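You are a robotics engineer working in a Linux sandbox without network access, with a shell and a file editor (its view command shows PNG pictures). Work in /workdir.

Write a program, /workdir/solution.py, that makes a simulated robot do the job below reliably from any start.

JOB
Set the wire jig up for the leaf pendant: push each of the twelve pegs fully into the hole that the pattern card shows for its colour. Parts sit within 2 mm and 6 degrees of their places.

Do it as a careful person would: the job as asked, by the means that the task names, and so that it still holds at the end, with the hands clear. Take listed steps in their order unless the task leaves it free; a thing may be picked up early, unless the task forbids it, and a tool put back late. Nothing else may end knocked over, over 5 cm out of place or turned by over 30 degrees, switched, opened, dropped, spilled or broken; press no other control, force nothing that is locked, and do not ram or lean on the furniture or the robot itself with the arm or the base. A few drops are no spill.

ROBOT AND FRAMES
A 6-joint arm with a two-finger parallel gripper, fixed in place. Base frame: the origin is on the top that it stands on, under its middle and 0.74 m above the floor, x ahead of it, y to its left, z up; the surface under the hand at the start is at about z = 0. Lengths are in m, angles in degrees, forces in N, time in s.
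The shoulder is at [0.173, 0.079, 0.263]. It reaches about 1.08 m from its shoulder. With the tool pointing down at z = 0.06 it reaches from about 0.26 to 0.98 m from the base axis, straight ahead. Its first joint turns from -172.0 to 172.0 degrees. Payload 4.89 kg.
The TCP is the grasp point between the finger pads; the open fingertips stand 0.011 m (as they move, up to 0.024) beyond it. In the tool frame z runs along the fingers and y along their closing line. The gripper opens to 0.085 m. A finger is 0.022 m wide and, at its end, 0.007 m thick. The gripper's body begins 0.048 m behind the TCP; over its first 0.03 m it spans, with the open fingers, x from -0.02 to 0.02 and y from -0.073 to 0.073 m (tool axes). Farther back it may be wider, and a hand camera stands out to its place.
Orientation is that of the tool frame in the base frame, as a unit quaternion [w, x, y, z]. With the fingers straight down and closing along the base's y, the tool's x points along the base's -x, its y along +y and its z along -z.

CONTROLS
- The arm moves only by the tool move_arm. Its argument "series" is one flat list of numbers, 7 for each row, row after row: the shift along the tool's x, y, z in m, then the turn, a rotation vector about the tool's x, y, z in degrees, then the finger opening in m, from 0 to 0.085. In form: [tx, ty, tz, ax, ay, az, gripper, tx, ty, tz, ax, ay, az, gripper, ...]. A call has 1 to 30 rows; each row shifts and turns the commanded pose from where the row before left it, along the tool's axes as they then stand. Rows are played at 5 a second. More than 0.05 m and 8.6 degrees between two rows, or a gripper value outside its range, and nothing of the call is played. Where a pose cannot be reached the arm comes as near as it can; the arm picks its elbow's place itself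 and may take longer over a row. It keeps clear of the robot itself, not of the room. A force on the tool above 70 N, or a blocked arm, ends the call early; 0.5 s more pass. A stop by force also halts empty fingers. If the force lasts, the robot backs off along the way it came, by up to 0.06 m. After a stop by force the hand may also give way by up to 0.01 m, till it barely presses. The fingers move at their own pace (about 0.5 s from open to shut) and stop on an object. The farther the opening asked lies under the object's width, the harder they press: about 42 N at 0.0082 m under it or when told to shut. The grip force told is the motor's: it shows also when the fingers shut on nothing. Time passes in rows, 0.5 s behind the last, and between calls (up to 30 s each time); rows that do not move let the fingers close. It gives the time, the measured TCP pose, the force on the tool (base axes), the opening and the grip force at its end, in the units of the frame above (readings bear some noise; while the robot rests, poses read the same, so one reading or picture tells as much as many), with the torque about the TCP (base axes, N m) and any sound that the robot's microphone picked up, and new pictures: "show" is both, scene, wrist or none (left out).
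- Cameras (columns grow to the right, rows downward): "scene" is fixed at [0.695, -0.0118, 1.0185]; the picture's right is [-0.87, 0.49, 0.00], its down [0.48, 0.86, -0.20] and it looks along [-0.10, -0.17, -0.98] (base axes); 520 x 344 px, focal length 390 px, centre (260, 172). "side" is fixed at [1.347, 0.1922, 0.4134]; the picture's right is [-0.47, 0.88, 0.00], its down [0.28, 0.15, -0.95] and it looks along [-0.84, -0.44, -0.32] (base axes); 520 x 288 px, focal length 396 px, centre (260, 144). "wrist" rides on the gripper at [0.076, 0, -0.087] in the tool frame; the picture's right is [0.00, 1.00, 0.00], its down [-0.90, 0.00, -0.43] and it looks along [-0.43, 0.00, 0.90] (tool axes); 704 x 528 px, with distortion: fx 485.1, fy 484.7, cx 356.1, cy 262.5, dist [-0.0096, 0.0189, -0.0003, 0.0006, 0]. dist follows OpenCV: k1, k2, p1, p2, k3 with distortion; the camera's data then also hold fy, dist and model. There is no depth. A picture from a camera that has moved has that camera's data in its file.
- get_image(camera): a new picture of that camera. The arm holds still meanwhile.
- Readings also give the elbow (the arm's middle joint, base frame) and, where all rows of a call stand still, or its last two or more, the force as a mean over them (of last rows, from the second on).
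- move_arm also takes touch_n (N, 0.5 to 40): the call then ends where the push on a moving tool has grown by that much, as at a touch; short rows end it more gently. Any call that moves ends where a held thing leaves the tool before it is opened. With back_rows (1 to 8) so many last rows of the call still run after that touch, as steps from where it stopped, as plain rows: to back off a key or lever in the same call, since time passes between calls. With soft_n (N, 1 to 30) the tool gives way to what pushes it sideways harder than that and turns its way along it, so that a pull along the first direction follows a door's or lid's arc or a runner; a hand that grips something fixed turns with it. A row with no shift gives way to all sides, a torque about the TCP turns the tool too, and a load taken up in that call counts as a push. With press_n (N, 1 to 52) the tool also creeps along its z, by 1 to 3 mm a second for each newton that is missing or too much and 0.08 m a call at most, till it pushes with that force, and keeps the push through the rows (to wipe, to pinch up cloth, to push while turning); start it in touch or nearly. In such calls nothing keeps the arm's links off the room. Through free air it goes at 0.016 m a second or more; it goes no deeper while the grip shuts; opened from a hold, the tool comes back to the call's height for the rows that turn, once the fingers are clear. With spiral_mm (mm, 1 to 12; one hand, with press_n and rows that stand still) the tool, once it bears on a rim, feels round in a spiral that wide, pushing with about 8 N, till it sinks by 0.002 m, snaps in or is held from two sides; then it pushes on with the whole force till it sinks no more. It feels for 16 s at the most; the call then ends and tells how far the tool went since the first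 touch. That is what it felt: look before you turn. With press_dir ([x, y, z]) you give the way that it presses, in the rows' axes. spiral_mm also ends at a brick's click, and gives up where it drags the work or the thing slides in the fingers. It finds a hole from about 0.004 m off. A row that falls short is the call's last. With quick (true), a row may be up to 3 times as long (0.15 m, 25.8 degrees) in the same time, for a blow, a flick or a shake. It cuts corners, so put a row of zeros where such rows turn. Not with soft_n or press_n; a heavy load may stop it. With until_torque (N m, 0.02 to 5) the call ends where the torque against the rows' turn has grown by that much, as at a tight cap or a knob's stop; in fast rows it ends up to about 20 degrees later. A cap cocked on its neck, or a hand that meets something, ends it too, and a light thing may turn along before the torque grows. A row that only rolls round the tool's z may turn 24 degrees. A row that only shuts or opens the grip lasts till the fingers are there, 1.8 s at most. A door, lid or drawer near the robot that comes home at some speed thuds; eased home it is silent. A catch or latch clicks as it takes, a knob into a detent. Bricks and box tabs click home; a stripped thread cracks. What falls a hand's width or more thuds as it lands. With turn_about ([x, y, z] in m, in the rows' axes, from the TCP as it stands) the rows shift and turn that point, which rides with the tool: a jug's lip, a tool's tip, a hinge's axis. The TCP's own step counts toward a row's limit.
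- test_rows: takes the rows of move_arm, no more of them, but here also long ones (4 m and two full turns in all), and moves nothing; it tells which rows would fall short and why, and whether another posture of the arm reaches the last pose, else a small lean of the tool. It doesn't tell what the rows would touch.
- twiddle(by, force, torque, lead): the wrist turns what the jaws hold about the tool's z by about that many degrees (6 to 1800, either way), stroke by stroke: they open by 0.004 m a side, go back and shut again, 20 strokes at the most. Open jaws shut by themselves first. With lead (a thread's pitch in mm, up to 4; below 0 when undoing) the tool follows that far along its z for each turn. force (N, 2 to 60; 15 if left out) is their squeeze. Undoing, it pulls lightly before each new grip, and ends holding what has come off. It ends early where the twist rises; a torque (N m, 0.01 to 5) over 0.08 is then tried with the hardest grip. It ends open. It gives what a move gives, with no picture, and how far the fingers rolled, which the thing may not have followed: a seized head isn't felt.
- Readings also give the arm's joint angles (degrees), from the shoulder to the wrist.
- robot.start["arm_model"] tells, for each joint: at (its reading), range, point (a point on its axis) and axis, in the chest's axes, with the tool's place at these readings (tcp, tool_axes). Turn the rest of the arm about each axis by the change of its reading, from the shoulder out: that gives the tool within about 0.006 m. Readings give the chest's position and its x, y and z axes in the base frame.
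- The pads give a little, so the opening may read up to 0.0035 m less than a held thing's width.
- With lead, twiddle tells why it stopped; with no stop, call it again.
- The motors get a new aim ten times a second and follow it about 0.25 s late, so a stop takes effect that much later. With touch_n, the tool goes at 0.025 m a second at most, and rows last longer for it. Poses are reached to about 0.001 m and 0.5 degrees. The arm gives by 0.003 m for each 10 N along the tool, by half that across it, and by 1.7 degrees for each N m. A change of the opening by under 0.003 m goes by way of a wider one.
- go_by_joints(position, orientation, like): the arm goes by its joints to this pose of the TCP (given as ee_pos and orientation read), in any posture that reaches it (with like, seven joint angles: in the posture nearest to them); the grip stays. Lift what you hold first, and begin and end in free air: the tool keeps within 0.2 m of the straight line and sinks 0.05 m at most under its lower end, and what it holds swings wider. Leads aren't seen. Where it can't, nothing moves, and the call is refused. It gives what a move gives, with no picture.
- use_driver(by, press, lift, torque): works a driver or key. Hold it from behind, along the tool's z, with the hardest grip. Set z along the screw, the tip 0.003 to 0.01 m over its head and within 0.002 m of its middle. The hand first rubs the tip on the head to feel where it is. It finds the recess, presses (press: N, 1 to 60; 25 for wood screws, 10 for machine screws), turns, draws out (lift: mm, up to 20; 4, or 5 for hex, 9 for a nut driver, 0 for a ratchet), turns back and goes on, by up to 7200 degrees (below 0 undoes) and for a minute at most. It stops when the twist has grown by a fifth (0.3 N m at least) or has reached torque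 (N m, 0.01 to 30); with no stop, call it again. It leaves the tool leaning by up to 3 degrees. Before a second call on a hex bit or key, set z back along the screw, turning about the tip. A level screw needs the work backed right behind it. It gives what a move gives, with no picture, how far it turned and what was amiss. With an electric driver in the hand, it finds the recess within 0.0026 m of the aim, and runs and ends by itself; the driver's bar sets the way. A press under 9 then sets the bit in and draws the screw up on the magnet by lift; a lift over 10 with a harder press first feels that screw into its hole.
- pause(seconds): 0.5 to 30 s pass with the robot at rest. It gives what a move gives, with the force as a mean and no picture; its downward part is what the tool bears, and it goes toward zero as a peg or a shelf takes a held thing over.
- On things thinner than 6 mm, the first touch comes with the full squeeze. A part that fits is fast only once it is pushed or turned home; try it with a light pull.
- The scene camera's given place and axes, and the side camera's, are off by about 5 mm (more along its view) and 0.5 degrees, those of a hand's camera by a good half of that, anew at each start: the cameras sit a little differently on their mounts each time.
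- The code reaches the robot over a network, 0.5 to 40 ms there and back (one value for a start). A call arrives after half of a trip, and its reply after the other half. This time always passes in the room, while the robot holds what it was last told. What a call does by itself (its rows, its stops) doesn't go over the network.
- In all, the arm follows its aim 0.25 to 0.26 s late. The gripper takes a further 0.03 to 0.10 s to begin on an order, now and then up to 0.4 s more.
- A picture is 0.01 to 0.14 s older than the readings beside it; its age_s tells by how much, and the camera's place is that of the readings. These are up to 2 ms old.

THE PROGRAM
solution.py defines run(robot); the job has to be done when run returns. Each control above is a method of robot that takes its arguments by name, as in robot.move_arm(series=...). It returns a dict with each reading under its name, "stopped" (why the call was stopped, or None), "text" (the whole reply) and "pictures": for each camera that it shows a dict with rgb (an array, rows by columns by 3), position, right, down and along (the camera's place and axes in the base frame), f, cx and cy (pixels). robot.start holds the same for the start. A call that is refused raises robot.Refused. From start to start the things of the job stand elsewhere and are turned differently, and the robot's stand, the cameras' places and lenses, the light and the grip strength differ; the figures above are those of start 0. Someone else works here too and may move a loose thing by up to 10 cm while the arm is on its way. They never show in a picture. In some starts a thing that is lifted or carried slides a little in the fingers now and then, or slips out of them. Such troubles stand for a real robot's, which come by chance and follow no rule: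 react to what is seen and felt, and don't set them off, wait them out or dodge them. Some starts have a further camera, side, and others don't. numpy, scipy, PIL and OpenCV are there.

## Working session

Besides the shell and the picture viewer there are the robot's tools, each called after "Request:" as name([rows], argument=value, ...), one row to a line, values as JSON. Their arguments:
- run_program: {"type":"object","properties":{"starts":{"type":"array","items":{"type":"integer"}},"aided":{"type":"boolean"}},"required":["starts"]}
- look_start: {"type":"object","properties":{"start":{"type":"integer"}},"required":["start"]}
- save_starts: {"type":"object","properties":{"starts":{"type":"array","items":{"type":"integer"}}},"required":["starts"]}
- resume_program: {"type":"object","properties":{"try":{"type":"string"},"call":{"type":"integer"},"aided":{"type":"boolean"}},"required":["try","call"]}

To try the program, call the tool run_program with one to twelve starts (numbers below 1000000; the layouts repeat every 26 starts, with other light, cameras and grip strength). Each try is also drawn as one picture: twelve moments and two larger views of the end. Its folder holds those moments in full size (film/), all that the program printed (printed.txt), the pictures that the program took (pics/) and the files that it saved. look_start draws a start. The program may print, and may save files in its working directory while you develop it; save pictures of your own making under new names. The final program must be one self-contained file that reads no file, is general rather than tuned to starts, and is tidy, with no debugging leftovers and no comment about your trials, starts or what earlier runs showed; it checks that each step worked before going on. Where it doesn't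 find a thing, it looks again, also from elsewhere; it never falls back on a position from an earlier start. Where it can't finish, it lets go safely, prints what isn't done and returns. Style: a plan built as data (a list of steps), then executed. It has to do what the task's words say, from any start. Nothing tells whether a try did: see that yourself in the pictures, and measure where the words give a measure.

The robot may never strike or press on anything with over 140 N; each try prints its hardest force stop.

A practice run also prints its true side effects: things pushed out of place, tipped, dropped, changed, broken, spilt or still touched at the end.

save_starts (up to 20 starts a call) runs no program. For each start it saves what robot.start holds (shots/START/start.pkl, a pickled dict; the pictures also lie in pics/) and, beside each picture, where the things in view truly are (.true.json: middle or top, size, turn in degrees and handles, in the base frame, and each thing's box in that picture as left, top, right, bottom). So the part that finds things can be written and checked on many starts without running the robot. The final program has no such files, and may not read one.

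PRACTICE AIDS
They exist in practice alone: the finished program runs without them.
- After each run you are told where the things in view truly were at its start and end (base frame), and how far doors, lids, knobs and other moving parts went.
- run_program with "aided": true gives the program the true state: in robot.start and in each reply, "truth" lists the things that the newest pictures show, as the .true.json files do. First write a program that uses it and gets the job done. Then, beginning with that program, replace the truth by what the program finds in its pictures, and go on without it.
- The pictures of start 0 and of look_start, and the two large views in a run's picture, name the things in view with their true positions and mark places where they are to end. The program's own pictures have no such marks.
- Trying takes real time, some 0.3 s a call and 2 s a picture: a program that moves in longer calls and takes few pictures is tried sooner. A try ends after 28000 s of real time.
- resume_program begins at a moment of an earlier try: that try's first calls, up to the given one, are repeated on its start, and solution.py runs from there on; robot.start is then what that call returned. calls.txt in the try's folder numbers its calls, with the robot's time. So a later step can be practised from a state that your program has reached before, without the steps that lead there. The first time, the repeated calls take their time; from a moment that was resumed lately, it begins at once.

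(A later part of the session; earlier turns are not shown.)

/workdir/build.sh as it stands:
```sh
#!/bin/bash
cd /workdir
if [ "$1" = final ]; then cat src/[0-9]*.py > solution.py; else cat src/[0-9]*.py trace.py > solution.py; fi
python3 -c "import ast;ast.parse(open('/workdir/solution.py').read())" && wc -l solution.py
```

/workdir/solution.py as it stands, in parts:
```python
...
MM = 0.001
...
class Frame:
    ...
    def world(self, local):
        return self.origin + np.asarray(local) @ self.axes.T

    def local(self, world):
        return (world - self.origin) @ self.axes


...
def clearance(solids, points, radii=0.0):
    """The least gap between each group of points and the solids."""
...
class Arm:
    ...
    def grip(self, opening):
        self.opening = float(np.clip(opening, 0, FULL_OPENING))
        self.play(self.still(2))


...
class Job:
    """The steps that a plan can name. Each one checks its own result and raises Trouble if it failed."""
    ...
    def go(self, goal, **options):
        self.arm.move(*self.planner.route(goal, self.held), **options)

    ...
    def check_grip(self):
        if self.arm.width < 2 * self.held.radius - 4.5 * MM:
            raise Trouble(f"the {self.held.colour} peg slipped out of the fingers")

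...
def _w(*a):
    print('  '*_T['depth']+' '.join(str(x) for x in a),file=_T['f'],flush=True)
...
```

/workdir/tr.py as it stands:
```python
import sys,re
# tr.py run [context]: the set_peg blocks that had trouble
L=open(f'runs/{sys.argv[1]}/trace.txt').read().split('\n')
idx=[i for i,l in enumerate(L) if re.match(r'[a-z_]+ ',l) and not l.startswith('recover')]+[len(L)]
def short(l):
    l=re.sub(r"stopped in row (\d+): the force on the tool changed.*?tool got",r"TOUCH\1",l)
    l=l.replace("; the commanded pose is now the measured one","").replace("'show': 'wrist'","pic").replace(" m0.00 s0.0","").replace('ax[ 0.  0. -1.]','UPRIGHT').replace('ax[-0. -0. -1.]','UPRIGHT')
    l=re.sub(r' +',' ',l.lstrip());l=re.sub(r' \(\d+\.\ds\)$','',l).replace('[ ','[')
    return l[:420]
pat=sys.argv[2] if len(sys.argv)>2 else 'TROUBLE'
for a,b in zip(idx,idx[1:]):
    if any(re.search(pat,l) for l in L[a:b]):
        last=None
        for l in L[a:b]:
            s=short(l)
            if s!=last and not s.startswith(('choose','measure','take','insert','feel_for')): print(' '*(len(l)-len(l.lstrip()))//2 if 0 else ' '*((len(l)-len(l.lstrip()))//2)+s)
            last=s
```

```bash
cd /workdir && python3 tr.py 020_start71 'lies over|STRESS' | cut -c1-230 | grep -v '^ *#[0-9]* t[0-9]* rows[0-9]* {pic}' | tail -32
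```

```text
   STRESS drop at row 9 of 11
   #136 t286 rows11 [345.7 -716.4 96.8] w33.1 F [-0.4, -0.3, 0.0] 
   #137 t288 rows2 [345.7 -716.3 96.8] w0.0 F [0.2, -0.4, -0.3] 
   TROUBLE the blue peg slipped out of the fingers
recover 
 #138 t288 rows2 [345.7 -716.3 109.1] w0.0 F [-0.3, -0.6, 0.4] 
set_peg 1 C7 blue
  survey 0
   note_pegs = [<blue [548.9 -856.4 21. ] UPRIGHT m0.19 s2.4> <blue [346.8 -743.9 38. ] ax[0.09 1. 0. ] m0.47 s3.2> <red [347.1 -603.7 37. ] UPRIGHT m0.33 s3.0> <yellow [148. -636.4 21. ] UPRIGHT m0.22 s3.7> <yellow [111. -465.3 2
 = <blue [548.9 -856.4 21. ] UPRIGHT m0.19 s2.4>
 TROUBLE another peg lies over the hole
recover 
 #145 t307 rows2 [440.9 -553.1 281.2] w85.2 F [0.3, -0.3, -0.7] 
set_peg 2 C7 blue
 = <blue [346.8 -743.9 38. ] ax[0.09 1. 0. ] m0.47 s3.2>
  note_pegs = [<blue [347.4 -744.1 38. ] ax[0.1 0.99 0. ] m0.36 s2.0 PIN?>]
  note_pegs = [<blue [347.1 -743.8 38. ] ax[-0.13 -0.99 -0. ] m0.36 s4.0 PIN?>]
  note_pegs = [<blue [347.1 -743.7 38. ] ax[0.11 0.99 0. ] m0.32 s6.0 PIN?>]
 = <blue [347.1 -743.7 38. ] ax[0.11 0.99 0. ] m0.32 s6.0 PIN?>
 grasp = <grasp lean 0 open 35 direct False at [347.1 -743.7 58.5] <blue [0. 0. 20.5] ax[1. 0. 0.]>>
  refit = <blue [347. -744.1 38. ] ax[0.11 0.99 0. ] m0.18 s1.0>
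  #245 t512 rows17 {pic, 'touch_n': 5} [346. -744.7 58.9] w34.7 F [0.5, -0.1, 0.0] 
  refit = <blue [347.1 -744. 38. ] ax[0.11 0.99 0. ] m0.29 s1.0>
  #246 t513 rows2 [346. -744.7 58.8] w21.5 F [0.2, 1.4, 0.4] 
  #247 t514 rows4 [347.2 -744.8 118.9] w21.5 F [0.1, 0.4, 0.4] 
 set_down rests16
  STRESS drop at row 7 of 10
  #248 t517 rows10 [441.5 -554.2 91.2] w33.6 F [-0.3, 0.4, 0.2] 
  #249 t518 rows2 [441.4 -554.3 91.2] w0.0 F [1.0, -0.3, 0.4] 
  TROUBLE the blue peg slipped out of the fingers
recover 
 #250 t519 rows2 [441.9 -554.6 110.3] w0.0 F [0.0, -0.5, -1.1] 
```

```bash
cd /workdir && cat > stress2.py <<'E'

# ---- dev only: let go of pegs among the seated ones
_S=dict(left=3,rng=np.random.default_rng())
_ins=Job.insert
def _ins2(self,seat):
    if _S['left'] and len(self.table.seated)>=8:
        _S['left']-=1
        while True:
            at=self.table.jig.world([_S['rng'].uniform(-0.05,0.05),_S['rng'].uniform(-0.04,0.05),0.04])
            if clearance(list(self.table.seated.values()),at[None])>4*MM: break
        at[2]=0.075
        R=self.arm.aim[1];_w('STRESS drop at',self.table.jig.local(at))
        self.go((at-R@self.held.centre,R));self.arm.grip(self.arm.width+0.012);self.arm.grip(0);self.check_grip()
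    return _ins(self,seat)
Job.insert=_ins2
E
./build.sh && cat stress2.py >> solution.py
```

```text
1736 solution.py
```

Request:
run_program(starts=[78,79,83,88,94], aided=true)

```text
start 78: the program ran to its end; ended at 705 s after 300 calls; force stops 0; side effects: none; picture: runs/021_start78/film.png
truly, at the start (base frame, m): green jig peg middle [0.706, -0.387, 0.015], turned -1.0 degrees; blue jig peg middle [0.536, -0.382, 0.016], turned -160.0 degrees; blue jig peg middle [0.881, -0.202, 0.016], turned -94.0 degrees; red jig peg middle [0.911, -0.271, 0.016], turned -176.0 degrees; red jig peg middle [0.626, -0.389, 0.016], turned 138.0 degrees; red jig peg middle [0.348, -0.173, 0.016], turned 35.0 degrees; red jig peg middle [0.679, -0.128, 0.016], turned 138.0 degrees; yellow jig peg middle [0.534, -0.122, 0.016], turned -15.0 degrees; yellow jig peg middle [0.899, -0.371, 0.016], turned -98.0 degrees; yellow jig peg middle [0.31, -0.189, 0.016], turned 95.0 degrees; peg holder middle [0.415, -0.255, 0.011], turned -180.0 degrees; pattern card middle [0.61, -0.524, 0.133], turned 180.0 degrees; blue wire reel middle [0.21, -0.27, 0.015], turned 180.0 degrees; red wire reel middle [0.21, -0.18, 0.015], turned -140.0 degrees; green wire reel middle [0.21, -0.36, 0.015], turned -160.0 degrees
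truly, at the end (base frame, m): green jig peg middle [0.605, -0.296, 0.032], turned 41.0 degrees; blue jig peg middle [0.557, -0.312, 0.032], turned 170.0 degrees; blue jig peg middle [0.653, -0.312, 0.032], turned -109.0 degrees; red jig peg middle [0.653, -0.264, 0.032], turned 177.0 degrees; red jig peg middle [0.637, -0.232, 0.032], turned 153.0 degrees; red jig peg middle [0.557, -0.264, 0.032], turned 50.0 degrees; red jig peg middle [0.573, -0.232, 0.032], turned 78.0 degrees; yellow jig peg middle [0.605, -0.248, 0.032], turned -23.0 degrees; yellow jig peg middle [0.605, -0.216, 0.032], turned -25.0 degrees; yellow jig peg middle [0.605, -0.344, 0.032], turned 150.0 degrees; yellow jig peg middle [0.525, -0.296, 0.032], turned 103.0 degrees; yellow jig peg middle [0.685, -0.296, 0.032], turned 35.0 degrees; peg holder middle [0.415, -0.255, 0.011], turned -180.0 degrees; peg holder middle [0.805, -0.255, 0.011], turned -180.0 degrees; pattern card middle [0.61, -0.524, 0.133], turned 180.0 degrees
set peg F1 yellow: the yellow peg slipped out of the fingers
set peg F1 yellow: the yellow peg slipped out of the fingers
set peg F9 yellow: the yellow peg slipped out of the fingers
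All 12 pegs are home.

start 79: the program ran to its end; ended at 791 s after 322 calls; force stops 0; side effects: none; picture: runs/021_start79/film.png
truly, at the start (base frame, m): green jig peg middle [0.342, -0.862, 0.016], turned 64.0 degrees; blue jig peg middle [0.224, -0.333, 0.016], turned 68.0 degrees; blue jig peg middle [0.455, -0.593, 0.016], turned -86.0 degrees; red jig peg middle [0.484, -0.773, 0.016], turned 170.0 degrees; red jig peg middle [0.173, -0.511, 0.016], turned -126.0 degrees; red jig peg middle [0.115, -0.585, 0.016], turned -99.0 degrees; red jig peg middle [0.386, -0.479, 0.016], turned 54.0 degrees; yellow jig peg middle [0.193, -0.664, 0.016], turned -161.0 degrees; yellow jig peg middle [0.569, -0.696, 0.016], turned 2.0 degrees; yellow jig peg middle [0.42, -0.513, 0.016], turned -120.0 degrees; yellow jig peg middle [0.299, -0.467, 0.016], turned -132.0 degrees; pattern card middle [0.074, -0.731, 0.133], turned 137.0 degrees; peg holder middle [0.166, -0.4, 0.011], turned 142.0 degrees; peg holder middle [0.392, -0.76, 0.011], turned 121.0 degrees
truly, at the end (base frame, m): green jig peg middle [0.254, -0.602, 0.032], turned 55.0 degrees; blue jig peg middle [0.277, -0.647, 0.032], turned 98.0 degrees; blue jig peg middle [0.209, -0.579, 0.032], turned -151.0 degrees; red jig peg middle [0.242, -0.545, 0.032], turned 155.0 degrees; red jig peg middle [0.276, -0.534, 0.032], turned 152.0 degrees; red jig peg middle [0.322, -0.579, 0.032], turned -85.0 degrees; red jig peg middle [0.311, -0.613, 0.032], turned 46.0 degrees; yellow jig peg middle [0.197, -0.545, 0.032], turned -168.0 degrees; yellow jig peg middle [0.31, -0.659, 0.032], turned 17.0 degrees; yellow jig peg middle [0.288, -0.568, 0.032], turned 127.0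 degrees; yellow jig peg middle [0.22, -0.636, 0.032], turned -157.0 degrees; yellow jig peg middle [0.31, -0.545, 0.032], turned -174.0 degrees; peg holder middle [0.166, -0.4, 0.011], turned 142.0 degrees; peg holder middle [0.392, -0.76, 0.011], turned 121.0 degrees; pattern card middle [0.074, -0.731, 0.133], turned 137.0 degrees
set peg F1 yellow: the yellow peg slipped out of the fingers
set peg F1 yellow: the yellow peg slipped out of the fingers
set peg F9 yellow: the yellow peg slipped out of the fingers
set peg F1 yellow: the fingers cannot get at the yellow peg
All 12 pegs are home.

start 83: the program ran to its end; ended at 857 s after 333 calls; force stops 0; side effects: none; picture: runs/021_start83/film.png
truly, at the start (base frame, m): green jig peg middle [0.571, -0.673, 0.016], turned -90.0 degrees; blue jig peg middle [0.413, -0.564, 0.016], turned -112.0 degrees; blue jig peg middle [0.339, -0.451, 0.011], turned 123.0 degrees; red jig peg middle [0.38, -0.859, 0.016], turned -36.0 degrees; red jig peg middle [0.289, -0.786, 0.016], turned 173.0 degrees; red jig peg middle [0.105, -0.536, 0.016], turned 73.0 degrees; red jig peg middle [0.462, -0.599, 0.008], turned -44.0 degrees; yellow jig peg middle [0.462, -0.886, 0.016], turned 135.0 degrees; yellow jig peg middle [0.214, -0.704, 0.016], turned -161.0 degrees; yellow jig peg middle [0.408, -0.515, 0.016], turned -65.0 degrees; yellow jig peg middle [0.124, -0.387, 0.016], turned -76.0 degrees
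truly, at the end (base frame, m): green jig peg middle [0.289, -0.637, 0.032], turned -113.0 degrees; blue jig peg middle [0.312, -0.683, 0.032], turned -113.0 degrees; blue jig peg middle [0.244, -0.614, 0.032], turned 180.0 degrees; red jig peg middle [0.357, -0.614, 0.032], turned 9.0 degrees; red jig peg middle [0.278, -0.581, 0.032], turned 173.0 degrees; red jig peg middle [0.346, -0.649, 0.032], turned 96.0 degrees; red jig peg middle [0.312, -0.569, 0.032], turned 160.0 degrees; yellow jig peg middle [0.346, -0.694, 0.032], turned -19.0 degrees; yellow jig peg middle [0.346, -0.58, 0.032], turned 123.0 degrees; yellow jig peg middle [0.233, -0.58, 0.032], turned -162.0 degrees; yellow jig peg middle [0.255, -0.671, 0.032], turned 24.0 degrees; yellow jig peg middle [0.323, -0.603, 0.032], turned -59.0 degrees; peg holder middle [0.184, -0.474, 0.011], turned 135.0 degrees; peg holder middle [0.46, -0.75, 0.011], turned 135.0 degrees; pattern card middle [0.129, -0.802, 0.133], turned 135.0 degrees
truly, parts that move: door lever turns from 0 (shut) to 40 (open) degrees: -0 at the start, -0 to -0 on the way, -0 at the end
set peg F1 yellow: the yellow peg slipped out of the fingers
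set peg F1 yellow: the yellow peg slipped out of the fingers
set peg F9 yellow: the yellow peg slipped out of the fingers
set peg L6 yellow: the fingers cannot get at the yellow peg
All 12 pegs are home.

start 88: the program ran to its end; ended at 664 s after 291 calls; force stops 0; side effects: none; picture: runs/021_start88/film.png
truly, at the start (base frame, m): green jig peg middle [0.775, -0.33, 0.015], turned -117.0 degrees; blue jig peg middle [0.405, -0.083, 0.016], turned -11.0 degrees; blue jig peg middle [0.904, -0.209, 0.016], turned 162.0 degrees; red jig peg middle [0.588, -0.063, 0.016], turned 80.0 degrees; red jig peg middle [0.299, -0.294, 0.016], turned 116.0 degrees; red jig peg middle [0.435, -0.303, 0.016], turned -21.0 degrees; red jig peg middle [0.742, -0.085, 0.016], turned 174.0 degrees; yellow jig peg middle [0.544, -0.119, 0.006], turned -1.0 degrees; yellow jig peg middle [0.642, -0.332, 0.016], turned -6.0 degrees; yellow jig peg middle [0.572, -0.337, 0.016], turned -14.0 degrees; yellow jig peg middle [0.619, -0.114, 0.016], turned -124.0 degrees
truly, at the end (base frame, m): green jig peg middle [0.605, -0.246, 0.032], turned 149.0 degrees; blue jig peg middle [0.653, -0.262, 0.032], turned -10.0 degrees; blue jig peg middle [0.557, -0.262, 0.032], turned 131.0 degrees; red jig peg middle [0.573, -0.182, 0.032], turned 102.0 degrees; red jig peg middle [0.653, -0.214, 0.032], turned 154.0 degrees; red jig peg middle [0.637, -0.182, 0.032], turned 32.0 degrees; red jig peg middle [0.557, -0.214, 0.032], turned 151.0 degrees; yellow jig peg middle [0.525, -0.246, 0.032], turned -44.0 degrees; yellow jig peg middle [0.685, -0.246, 0.032], turned 14.0 degrees; yellow jig peg middle [0.605, -0.198, 0.032], turned 176.0 degrees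; yellow jig peg middle [0.605, -0.166, 0.032], turned 35.0 degrees; yellow jig peg middle [0.605, -0.294, 0.032], turned -129.0 degrees; peg holder middle [0.415, -0.205, 0.011], turned -180.0 degrees; peg holder middle [0.805, -0.205, 0.011], turned -180.0 degrees; pattern card middle [0.635, -0.474, 0.133], turned -178.0 degrees
set peg F1 yellow: the yellow peg slipped out of the fingers
set peg F1 yellow: the yellow peg slipped out of the fingers
set peg F9 yellow: the yellow peg slipped out of the fingers
All 12 pegs are home.

start 94: the program ran to its end; ended at 1113 s after 425 calls; force stops 0; side effects: none; picture: runs/021_start94/film.png
truly, at the start (base frame, m): green jig peg middle [0.789, -0.063, 0.016], turned 65.0 degrees; blue jig peg middle [0.614, -0.072, 0.016], turned 156.0 degrees; blue jig peg middle [0.833, -0.251, 0.016], turned 107.0 degrees; red jig peg middle [0.592, -0.344, 0.016], turned 150.0 degrees; red jig peg middle [0.63, -0.334, 0.016], turned 155.0 degrees; red jig peg middle [0.389, -0.336, 0.016], turned 20.0 degrees; red jig peg middle [0.822, -0.179, 0.016], turned 140.0 degrees; yellow jig peg middle [0.532, -0.088, 0.016], turned -90.0 degrees; yellow jig peg middle [0.441, -0.073, 0.016], turned -93.0 degrees; yellow jig peg middle [0.682, -0.073, 0.016], turned 155.0 degrees; yellow jig peg middle [0.309, -0.094, 0.016], turned 24.0 degrees
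truly, at the end (base frame, m): green jig peg middle [0.555, -0.246, 0.032], turned 39.0 degrees; blue jig peg middle [0.507, -0.262, 0.032], turned 141.0 degrees; blue jig peg middle [0.603, -0.262, 0.032], turned 175.0 degrees; red jig peg middle [0.587, -0.182, 0.032], turned 143.0 degrees; red jig peg middle [0.523, -0.182, 0.032], turned -175.0 degrees; red jig peg middle [0.603, -0.214, 0.032], turned 53.0 degrees; red jig peg middle [0.507, -0.214, 0.032], turned 125.0 degrees; yellow jig peg middle [0.475, -0.246, 0.032], turned -150.0 degrees; yellow jig peg middle [0.555, -0.198, 0.032], turned -100.0 degrees; yellow jig peg middle [0.555, -0.166, 0.032], turned 112.0 degrees; yellow jig peg middle [0.555, -0.294, 0.032], turned 38.0 degrees; yellow jig peg middle [0.635, -0.246, 0.032], turned -134.0 degrees; peg holder middle [0.365, -0.205, 0.011], turned -180.0 degrees; peg holder middle [0.755, -0.205, 0.011], turned -180.0 degrees; pattern card middle [0.553, -0.471, 0.133], turned -179.0 degrees
set peg F1 yellow: the yellow peg slipped out of the fingers
set peg F1 yellow: the yellow peg slipped out of the fingers
set peg F9 yellow: the fingers cannot get at the yellow peg
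set peg F9 yellow: the yellow peg has moved
set peg A6 yellow: the yellow peg slipped out of the fingers
set peg F9 yellow: the yellow peg has moved
set peg F9 yellow: the yellow peg has moved
set peg F9 yellow: the yellow peg has moved
set peg F9 yellow: the yellow peg has moved
All 12 pegs are home.
```

```bash
cd /workdir && for r in runs/021*; do echo $r make_room $(grep -c '^ *make_room' $r/trace.txt) $(grep -c "touch_n': [45].*force on" $r/trace.txt); done; python3 tr.py 021_start94 'has moved' | cut -c1-210 | grep -v '^ *#[0-9]* t[0-9]* rows[0-9]* {pic} ' | grep -v '^ *survey' | head -48; for r in 020_start72 020_start75 020_start76; do grep -B1 'TROUBLE.*has moved' runs/$r/trace.txt | grep refit | cut -c1-140;  done
```

```text
runs/021_start78 make_room 0 12
runs/021_start79 make_room 1 13
runs/021_start83 make_room 1 14
runs/021_start88 make_room 0 14
runs/021_start94 make_room 1 13
set_peg 1 F9 yellow
 = <yellow [610.5 -187.2 33. ] ax[0.46 -0.89 -0. ] m0.43 s5.7>
  note_pegs = [<yellow [593.1 -241.4 33. ] ax[-0.53 0.85 0. ] m0.38 s1.8 PIN?> <yellow [610.3 -187. 33. ] ax[0.5 -0.87 -0. ] m0.48 s2.0 PIN?>]
  note_pegs = [<yellow [610.3 -187. 33. ] ax[0.48 -0.88 -0. ] m0.46 s4.0 PIN?> <yellow [593. -241.2 33. ] ax[-0.52 0.85 0. ] m0.45 s3.8 PIN?>]
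  note_pegs = [<yellow [610.4 -187.1 33. ] ax[0.48 -0.88 -0. ] m0.43 s6.0 PIN?> <yellow [593.2 -241.5 33. ] ax[-0.53 0.85 0. ] m0.45 s5.2 PIN?>]
 = <yellow [610.4 -187.1 33. ] ax[0.48 -0.88 -0. ] m0.43 s6.0 PIN?>
 grasp = <grasp lean 0 open 44 direct False at [619.6 -188.4 53.5] <yellow [-7.5 -5.5 20.5] ax[0. 1. 0.]>>
  refit = <yellow [610.3 -187.1 33. ] ax[0.48 -0.88 -0. ] m0.29 s1.0>
  #180 t423 rows18 {pic, 'touch_n': 5} [619.3 -189.6 54.4] w44.5 F [0.2, 0.8, 0.7] 
  refit = <yellow [609.6 -186.5 33. ] ax[0.48 -0.88 -0. ] m0.69 s1.0>
  TROUBLE the yellow peg has moved
recover 
 #181 t425 rows4 [621.1 -189.6 109.7] w44.5 F [1.2, 0.5, 0.1] 
set_peg 2 F9 yellow
 = <yellow [608.6 -188.6 33. ] ax[0.45 -0.9 -0. ] m0.45 s5.3>
  note_pegs = [<yellow [608.5 -188.7 33. ] ax[0.45 -0.89 -0. ] m0.37 s1.9>]
 = <yellow [608.5 -188.7 33. ] ax[0.45 -0.89 -0. ] m0.37 s1.9>
 grasp = <grasp lean 0 open 44 direct False at [617.7 -190.3 53.5] <yellow [7.5 5.5 20.5] ax[-0. -1. -0.]>>
  refit = <yellow [608.7 -188.7 33. ] ax[0.45 -0.89 -0. ] m0.23 s1.0>
  #307 t759 rows17 {pic, 'touch_n': 5} [618.8 -190. 53.5] w44.9 F [0.3, 0.3, 1.4] 
  refit = <yellow [608. -188.2 33. ] ax[0.45 -0.89 -0. ] m0.46 s0.9>
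  #308 t760 rows3 {pic, 'touch_n': 5} [616.6 -189.6 53.4] w44.9 F [0.4, -0.3, 0.0] 
  refit = <yellow [608.2 -188.9 33. ] ax[0.45 -0.89 -0. ] m0.72 s1.0>
  TROUBLE the yellow peg has moved
recover 
 #309 t761 rows4 [616.6 -189.5 111. ] w44.9 F [-0.7, -0.6, 0.2] 
set_peg 3 F9 yellow
   note_pegs = [<blue [604.3 -79.2 21. ] UPRIGHT m0.30 s2.0> <red [177.8 -126. 8. ] ax[-1. -0.04 -0. ] m0.56 s2.0> <red [168.6 -152.8 23.8] ax[-0.34 0.79 0.51] m0.41 s1.6> <yellow [603.8 -190.2 40.1] ax[0.07 0.
 = <yellow [603.8 -190.2 40.1] ax[0.07 0.43 -0.9 ] m0.37 s2.0>
  note_pegs = [<yellow [605.9 -191.1 33. ] ax[0.31 -0.95 -0. ] m0.39 s1.7 PIN?>]
  note_pegs = [<yellow [605.9 -190.8 33. ] ax[0.32 -0.95 -0. ] m0.40 s3.7>]
  note_pegs = [<yellow [605.8 -190.8 33. ] ax[0.33 -0.94 -0. ] m0.41 s5.6>]
 = <yellow [605.8 -190.8 33. ] ax[0.33 -0.94 -0. ] m0.41 s5.6>
 grasp = <grasp lean 0 open 45 direct False at [617. -190.4 53.5] <yellow [10. 5.1 20.5] ax[0.17 -0.98 0. ]>>
  refit = <yellow [605.8 -190.9 33. ] ax[0.33 -0.94 -0. ] m0.34 s1.0>
  #323 t815 rows18 {pic, 'touch_n': 5} [617.3 -191.7 53.5] w44.8 F [0.9, -0.2, 2.5] 
  refit = <yellow [606. -190.7 33. ] ax[0.33 -0.94 -0. ] m0.65 s1.0>
  #324 t816 rows3 {pic, 'touch_n': 5} [616.3 -190.1 53.4] w44.8 F [0.6, 0.2, 3.5] 
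  refit = <yellow [606. -190.7 33. ] ax[0.33 -0.94 -0. ] m0.68 s1.0>
  TROUBLE the yellow peg has moved
recover 
 #325 t817 rows4 [617.3 -189.4 110.4] w44.8 F [1.1, -0.2, 0.1] 
set_peg 4 F9 yellow
   note_pegs = [<yellow [604.1 -192.2 40.9] ax[0.3 -0.52 -0.8 ] m0.35 s2.0 PIN?>]
 = <yellow [604.1 -192.2 40.9] ax[0.3 -0.52 -0.8 ] m0.35 s2.0 PIN?>
  note_pegs = [<yellow [605.5 -191.3 33. ] ax[0.28 -0.96 -0. ] m0.42 s1.8>]
  note_pegs = [<yellow [605.6 -191.6 33. ] ax[0.26 -0.97 -0. ] m0.41 s3.8>]
  note_pegs = [<yellow [605.6 -191.8 33. ] ax[0.28 -0.96 -0. ] m0.42 s5.6>]
    refit = <blue [ 518.8 -549.6   11. ] ax[-0.79 -0.62 -0.  ] m1.00 s1.0> (0.0s)
    refit = <red [ 356.6 -201.6   21. ] ax[ 0.  0. -1.] m1.00 s1.0> (0.0s)
    refit = <yellow [ 583.7 -181.3   33. ] ax[-0.2   0.98  0.  ] m0.80 s1.0> (0.0s)
    refit = <red [  54.8 -440.1   21. ] ax[ 0.  0. -1.] m1.00 s1.0> (0.0s)
    refit = <yellow [ 243.9 -568.8   37. ] ax[ 0.  0. -1.] m0.81 s1.0> (0.1s)
```

```bash
cd /workdir && ls && cat build.sh && cat src/80_job.py src/90_run.py
```

```text
all_truth.txt
ba0.py
base.py
build.sh
cal.pkl
chk.py
collect.py
dev.py
ed.py
held.py
jigs.pkl
m2.py
mont.py
pics
probe.py
runs
shots
sil.py
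solution.py
src
src_bak1
start0
stress.py
stress2.py
t_board.py
t_c2.py
t_c3.py
t_cal.py
t_col.py
t_dbg.py
t_far.py
t_jig.py
t_look.py
t_look2.py
t_mc.py
t_pegs.py
t_pegs2.py
t_plan.py
t_reg.py
t_size.py
t_things.py
tr.py
trace.py
v
vw.py
#!/bin/bash
cd /workdir
if [ "$1" = final ]; then cat src/[0-9]*.py > solution.py; else cat src/[0-9]*.py trace.py > solution.py; fi
python3 -c "import ast;ast.parse(open('/workdir/solution.py').read())" && wc -l solution.py


# ---------------------------------------------------------------- the job

class Job:
    """The steps that a plan can name. Each one checks its own result and raises Trouble if it failed."""

    def __init__(self, robot):
        self.robot, self.arm = robot, Arm(robot)
        self.table = self.planner = self.optics = None
        self.pattern = {}
        self.held = None
        self.setbacks = []
        self.surveyed = False

    # ---- looking

    def go(self, goal, **options):
        self.arm.move(*self.planner.route(goal, self.held), **options)

    def photograph(self, pose):
        self.go(pose, show="wrist")
        return self.arm.reading["pictures"]["wrist"]

    def look(self, pose=None):
        """The hand camera's view from a pose, or from where the arm is."""
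        if pose:
            picture = self.photograph(pose)
        else:
            picture = (self.arm.reading["pictures"] or self.robot.get_image(camera="wrist")["pictures"])["wrist"]
        return HandView(picture, self.arm.width, self.optics)

    def overview(self, place, pixel, distance, yaw=0.0, lean=0.0):
        """A pose that shows a place of the jig's frame, looking toward the card unless turned by yaw."""
        jig = self.table.jig
        ahead = np.array(jig.yaw + 90.0 + yaw)
        return self.planner.overview(jig.world(place), pixel, distance, tool_rotation(ahead, np.array(lean), ahead))

    def close_ups(self, peg, earlier):
        """Two near views of a peg, from other directions than the earlier views."""
        self.arm.opening = FULL_OPENING
        return [self.look(pose) for pose in self.planner.close_ups(peg, [view.camera.origin for view in earlier])]

    def locate_jig(self, attempt):
        """Find the jig with the fixed camera, then measure it and the hand camera together."""
        self.arm.opening = FULL_OPENING
        self.arm.shift(max(0.34 - self.arm.aim[0][2], 0.0) * UP)
        if attempt:
            aside = turn(UP, 30 * attempt * (-1) ** attempt)
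            self.arm.move((aside @ self.arm.aim[0], aside @ self.arm.aim[1]))
        jig, score = search_jig(View(self.robot.get_image(camera="scene")["pictures"]["scene"]))
        if score < 0.6:
            raise Trouble("the jig is not in view")
        self.table = Table(jig)
        self.planner = Planner(self.arm, self.table)
        pictures, guesses = [], []
        for side, yaw, lean in [(-0.25, 0, 0), (0, 90, 0), (0, -90, 0), (0, -20, 12), (0.25, 0, 0)]:
            pictures.append(self.photograph(self.overview([0, 0, PLATE_TOP], (side, -0.17), 0.31, yaw, lean)))
            guess, score = refine_jig(View(pictures[-1]), guesses[0] if guesses else jig)
            if score < 0.5:
                raise Trouble("the jig is not where the fixed camera showed it")
            guesses.append(guess)
        self.table.jig, mount = calibrate([View(picture) for picture in pictures], guesses)
        self.optics = measure_optics(pictures[0], self.table.jig, mount)

    def read_pattern(self, attempt):
        place = [0.05 * attempt * (-1) ** attempt, 0.21, 0.13]
        view = self.look(self.overview(place, (0, -0.16), 0.43 + 0.015 * attempt, lean=25))
        self.table.card, pattern = read_card(view, self.table.jig)
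        if len(pattern) != PEG_COUNT:
            raise Trouble(f"the card shows {len(pattern)} marks")
        self.pattern = pattern

    def survey(self, attempt):
        """Look over the table for pegs and for what may be in the way; each further attempt looks wider."""
        self.arm.opening = FULL_OPENING
        spread, yaw = 1 + 0.2 * min(attempt, 3), 25 * attempt * (-1) ** attempt % 180
        places = [(0.24, -0.13), (0.26, 0.05), (0, 0.05), (-0.24, 0.05), (-0.24, -0.13), (0, -0.13)]
        views = []
        for u, v in places:
            with contextlib.suppress(OutOfReach):
                views.append(self.look(self.overview([u * spread, min(v, v * spread), 0], (0, -0.19), 0.38, yaw)))
        if not views:
            raise Trouble("no view of the table can be reached")
        self.table.note_holders(views)
        self.table.reels = find_reels(views, self.table.card) or self.table.reels
        self.table.note_bare_places(views)
        self.table.note_pegs(views, self.table.jig.origin, 0.45 * spread)
        self.surveyed = True

    def setbacks_at(self, peg):
        return sum(norm(place - peg.centre) < 15 * MM for place in self.setbacks)

    def choose(self, colour, attempt):
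        """The loose peg of this colour that promises the least trouble; one on the jig goes first."""
        def drawback(peg):
            on_jig = floor_under(peg.centre, self.table.boxes) == PLATE_TOP
            return 2 * (self.setbacks_at(peg) + peg.misfit - on_jig) + (20 < peg.tilt < 170) + (peg.support < 1.5)

        for widening in range(3):
            pegs = [peg for peg in self.table.loose if peg.colour == colour]
            if pegs and self.surveyed and (widening or min(map(self.setbacks_at, pegs)) < 2):
                return min(pegs, key=drawback)
            self.survey(widening + attempt // 2)
        raise Trouble(f"no loose {colour} peg can be found")

    def measure(self, peg):
        """The peg as close views show it, with more views for as long as it is in doubt."""
        views, found = [], []
        for _ in range(3):
            views += self.close_ups(peg, views)
            self.table.note_holders(views)
            found = [new for new in self.table.note_pegs(views, peg.centre, 0.09)
                     if new.colour == peg.colour and norm(new.centre - peg.centre) < 25 * MM and new.support > 1.2]
            if found:
                peg = min(found, key=lambda new: norm(new.centre - peg.centre) + 0.04 * new.misfit)
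                leaning = 1 < peg.tilt % 90 < 89
                if peg.pin_known and peg.misfit < 0.4 and (len(views) > 2 or not leaning):
                    return peg
            elif len(views) > 2:
                break
        if found and peg.misfit < 0.55:
            return peg
        self.table.remove(peg)
        self.surveyed = False
        raise Trouble(f"the {peg.colour} peg is not where it was seen")

    # ---- handling

    def confirm(self, peg, view):
        """How far the peg is from where it was measured, if this view shows it; it must not have been moved."""
        seen = refit([view], peg, (1, 1, 0, 0, 0), self.table.boxes, stiffness=3)
        if seen.support > 0.4 and (seen.misfit > 0.65 or norm(seen.centre - peg.centre) > 3 * MM):
            self.surveyed = False
            raise Trouble(f"the {peg.colour} peg has moved")
        return (seen.centre - peg.centre) * (seen.support > 0.7)

    def take(self, peg, grasp):
        self.arm.opening = grasp.opening
        view = self.look(raised(grasp.pose, HOVER))
        for _ in range(3):
            offset = self.confirm(peg, view)
            way = grasp.pose[0] + offset - view.tool.origin
            if norm(way) < 0.8 * MM:
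                break
            if self.arm.shift(way, step=4 * MM, touch_n=5, show="wrist"):
                if self.arm.pose[0][2] > grasp.pose[0][2] + 3 * MM:
                    raise Trouble(f"the fingers met something beside the {peg.colour} peg")
                grasp = replace(grasp, pose=raised(grasp.pose, self.arm.pose[0][2] + 1 * MM - grasp.pose[0][2]))
            view = self.look()
        self.arm.grip(0)
        widest = 2 * peg.radius + 2.5 * MM if grasp.direct else grasp.opening - 3 * MM
        if not 2 * peg.radius - 4 * MM < self.arm.width < widest:
            self.arm.grip(grasp.opening)
            self.surveyed = False
            raise Trouble(f"the fingers did not shut on the {peg.colour} peg")
        centre = view.tool.local(peg.centre + offset)
        self.held = replace(grasp.held, centre=np.array([centre[0], grasp.held.centre[1], centre[2]]))
        self.table.remove(peg)
        self.arm.shift(HOVER * UP, step=0.02)
        self.check_grip()

    def check_grip(self):
        if self.arm.width < 2 * self.held.radius - 4.5 * MM:
            raise Trouble(f"the {self.held.colour} peg slipped out of the fingers")

    def let_go(self):
        self.arm.grip(self.arm.width + RELEASE)
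        self.held = None

    def set_down(self, rests):
        """Leave the held peg at one of the rests, turned as near to pin-down as can be."""
        found = self.planner.resting(self.held, rests)
        if not found:
            raise Trouble("there is no place to set the peg down")
        pose, peg = found
        self.go(raised(pose, HOVER))
        self.check_grip()
        if not self.arm.move(raised(pose, 15 * MM), step=0.01, touch_n=3):
            self.arm.move(raised(pose, -6 * MM), step=1.5 * MM, touch_n=3)
        self.check_grip()
        self.let_go()
        self.table.loose.append(peg)
        self.arm.shift(HOVER * UP, step=0.02)
        return peg

    def make_room(self, peg):
        """Move the nearest peg that can be taken out of the way, even one that is already set."""
        neighbours = [other for other in self.table.pegs(but=peg) if other.distance(peg.centre) < 0.04]
        for other in sorted(neighbours, key=lambda other: other.distance(peg.centre)):
            rests = self.planner.rests(other.colour)
            grasp = self.planner.grasp(other, None, rests, jitter=0)
            if grasp:
                self.take(other, grasp)
                self.set_down(rests)
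                return True
        return False

    def feel_for_hole(self, seat):
        """Bring the pin over its hole and into it. Gives the pose in which the peg is home."""
        pose = self.planner.insertion(self.held, seat)
        if pose is None:
            raise Trouble("the peg cannot be put in as it is held")
        if norm(self.arm.aim[0] - pose[0]) > 25 * MM:
            self.go(raised(pose, 0.7 * HOVER))
            self.check_grip()
        if self.arm.move(raised(pose, PIN_LENGTH + 5 * MM), step=5 * MM, touch_n=4, show="wrist"):
            self.arm.shift(6 * MM * UP, show="wrist")
        self.check_grip()
        view = self.look()
        self.held = refit([view.in_hand()], self.held, (1, 0, 1, 0, 0), [], stiffness=np.array([6, 0, 0.5, 0, 0]))
        pose = seat.tip - view.tool.axes @ self.held.tip, view.tool.axes
        way = pose[0] - view.tool.origin
        room = headroom(self.held.centre, self.held.axis)
        end = -3 * MM if room > PUSH_ROOM else PUSH_ROOM - room
        self.arm.shift(way + (PIN_LENGTH + 2 * MM) * UP)
        touched = self.arm.shift((end - PIN_LENGTH - 2 * MM) * UP, step=1.5 * MM, touch_n=4)
        if touched and self.arm.pose[0][2] > pose[0][2] + max(end + 1 * MM, PIN_LENGTH / 2):
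            self.arm.press(12, spiral_mm=5)
        self.check_grip()
        return self.arm.pose[0][2] < pose[0][2] + max(end + 2 * MM, PIN_LENGTH / 2), room > PUSH_ROOM

    def insert(self, seat):
        """Push the held peg home, with the fingertips afterwards if the grasp leaves no room for that."""
        for _ in range(3):
            entered, can_push = self.feel_for_hole(seat)
            if entered:
                break
            self.arm.shift(8 * MM * UP)
        else:
            raise Trouble("the pin does not find its hole")
        if can_push:
            self.arm.press(PUSH)
        self.let_go()
        self.surveyed, surveyed = False, self.surveyed
        self.arm.shift(HOVER * UP, step=0.02, show="wrist")
        if not self.is_home(seat, [self.look()], 4 * MM):
            raise Trouble(f"the {seat.colour} peg does not stand in its hole")
        if not can_push:
            self.push_on_top(seat)
        self.surveyed = surveyed

    def push_on_top(self, seat):
        pose = self.planner.insertion(Peg(seat.colour, (fingertip(0) + HEAD_HALF) * UP, UP), seat)
        if pose is None:
            raise Trouble("the top of the peg cannot be reached")
        self.arm.opening = 0.0
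        self.go(raised(pose, 25 * MM))
        self.arm.move(raised(pose, -4 * MM), step=3 * MM, touch_n=4)
        self.arm.press(PUSH)
        proud = self.arm.pose[0][2] - pose[0][2]
        self.arm.shift(HOVER * UP, step=0.02)
        if abs(proud) > 3 * MM:
            raise Trouble(f"the {seat.colour} peg does not go home")

    def is_home(self, seat, views, tolerance):
        """Whether the peg stands in its hole; where the views leave a doubt, closer ones decide."""
        for closer in range(3):
            if closer:
                views = (views if closer > 1 else []) + self.close_ups(seat, views)
            seen = refit(views, seat, (len(views) > 1, len(views) > 1, 1, 0, 0), self.table.boxes)
            upside_down = (pin_contrast(replace(seen, axis=UP), views, []) or 0) > 0.2
            clear = seen.support > 0.6 * len(views) and seen.misfit < 0.5
            if clear and norm(seen.centre - seat.centre) < tolerance and not upside_down:
                return True
        return False

    # ---- steps

    def set_peg(self, attempt, hole, colour):
        seat = self.table.seat(hole, colour)
        peg = self.choose(colour, attempt)
        if any(other is not peg and other.distance(seat.centre) < seat.radius + 3 * MM for other in self.table.loose):
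            raise Trouble("another peg lies over the hole")
        setbacks = self.setbacks_at(peg)
        for _ in range(6):
            self.setbacks.append(peg.centre)
            peg = self.measure(peg)
            rests = self.planner.rests(colour, seat)
            grasp = self.planner.grasp(peg, seat, rests, jitter=min(setbacks, 3))
            if not grasp:
                if setbacks and self.make_room(peg):
                    continue
                raise Trouble(f"the fingers cannot get at the {colour} peg")
            self.take(peg, grasp)
            self.setbacks.pop()
            if grasp.direct:
                self.insert(seat)
                self.table.seated[hole] = seat
                return
            peg = self.set_down(rests)
        raise Trouble(f"the {colour} peg cannot be turned pin-down")

    def inspect(self, attempt):
        """Look at every peg that was set; one that is not home counts as loose again."""
        self.arm.opening = FULL_OPENING
        views = [self.look(self.overview([0, 0, PLATE_TOP], (side, -0.17), 0.26 + 0.02 * attempt))
                 for side in (-0.25, 0.25)]
        for hole, seat in list(self.table.seated.items()):
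            if not self.is_home(seat, views, 2 * MM):
                del self.table.seated[hole]
                self.surveyed = False

    def stand_clear(self, attempt):
        self.arm.opening = FULL_OPENING
        self.go(self.overview([0, -0.12, 0], (0, -0.17), 0.38 + 0.03 * attempt))

    def recover(self):
        """After trouble: lift the hand clear and leave whatever it holds in the open."""
        if self.held and self.arm.width < 2 * self.held.radius - 4.5 * MM:
            self.held, self.surveyed = None, False
        try:
            self.arm.shift(max(0.11 - self.arm.pose[0][2], 0.0) * UP, step=0.02)
            if self.held:
                self.set_down(self.planner.rests(self.held.colour))
        except Trouble:
            self.surveyed = False
            if self.held and self.arm.width > 2 * self.held.radius - 4.5 * MM:
                self.arm.shift(-self.arm.pose[0][2] * UP, step=4 * MM, touch_n=3)
                self.let_go()
                self.arm.shift(HOVER * UP, step=0.02)
            self.held = None


# ---------------------------------------------------------------- the plan

@dataclass
class Step:
    action: str
    arguments: tuple = ()
    tries: int = 2

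    def __str__(self):
        return " ".join([self.action.replace("_", " "), *self.arguments])


PREPARATION = [Step("locate_jig", tries=4), Step("read_pattern", tries=4), Step("survey")]
ENDING = [Step("stand_clear")]


def setting_plan(job):
    """A step for each hole that is still empty, from the middle outward, and then a look at them all."""
    empty = [(hole, colour) for hole, colour in job.pattern.items() if hole not in job.table.seated]
    empty.sort(key=lambda mark: norm(GRID[HOLE_NAMES.index(mark[0])]))
    return [Step("set_peg", mark) for mark in empty] + [Step("inspect")]


def perform(job, step, earlier_tries=0):
    """Try one step until it works or its tries are used up. A fit that breaks down counts as trouble too."""
    faults = (Trouble, job.robot.Refused, ValueError, cv2.error)
    for attempt in range(earlier_tries, earlier_tries + step.tries):
        try:
            getattr(job, step.action)(attempt, *step.arguments)
            return True
        except faults as trouble:
            print(f"{step}: {trouble}")
        try:
            job.recover()
        except faults as trouble:
            print(f"getting clear: {trouble}")
    return False


def run(robot):
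    job = Job(robot)
    if not all(perform(job, step) for step in PREPARATION):
        print("Not done: no peg is set, for the jig, the card or the table could not be made out.")
        return
    for round_number in range(ROUNDS):
        results = [perform(job, step, 2 * round_number * (step.action == "set_peg")) for step in setting_plan(job)]
        empty = [f"{colour} in {hole}" for hole, colour in job.pattern.items() if hole not in job.table.seated]
        if results[-1] and not empty:
            break
    for step in ENDING:
        perform(job, step)
    print(f"Not done: {', '.join(empty)}." if empty else f"All {PEG_COUNT} pegs are home.")
```

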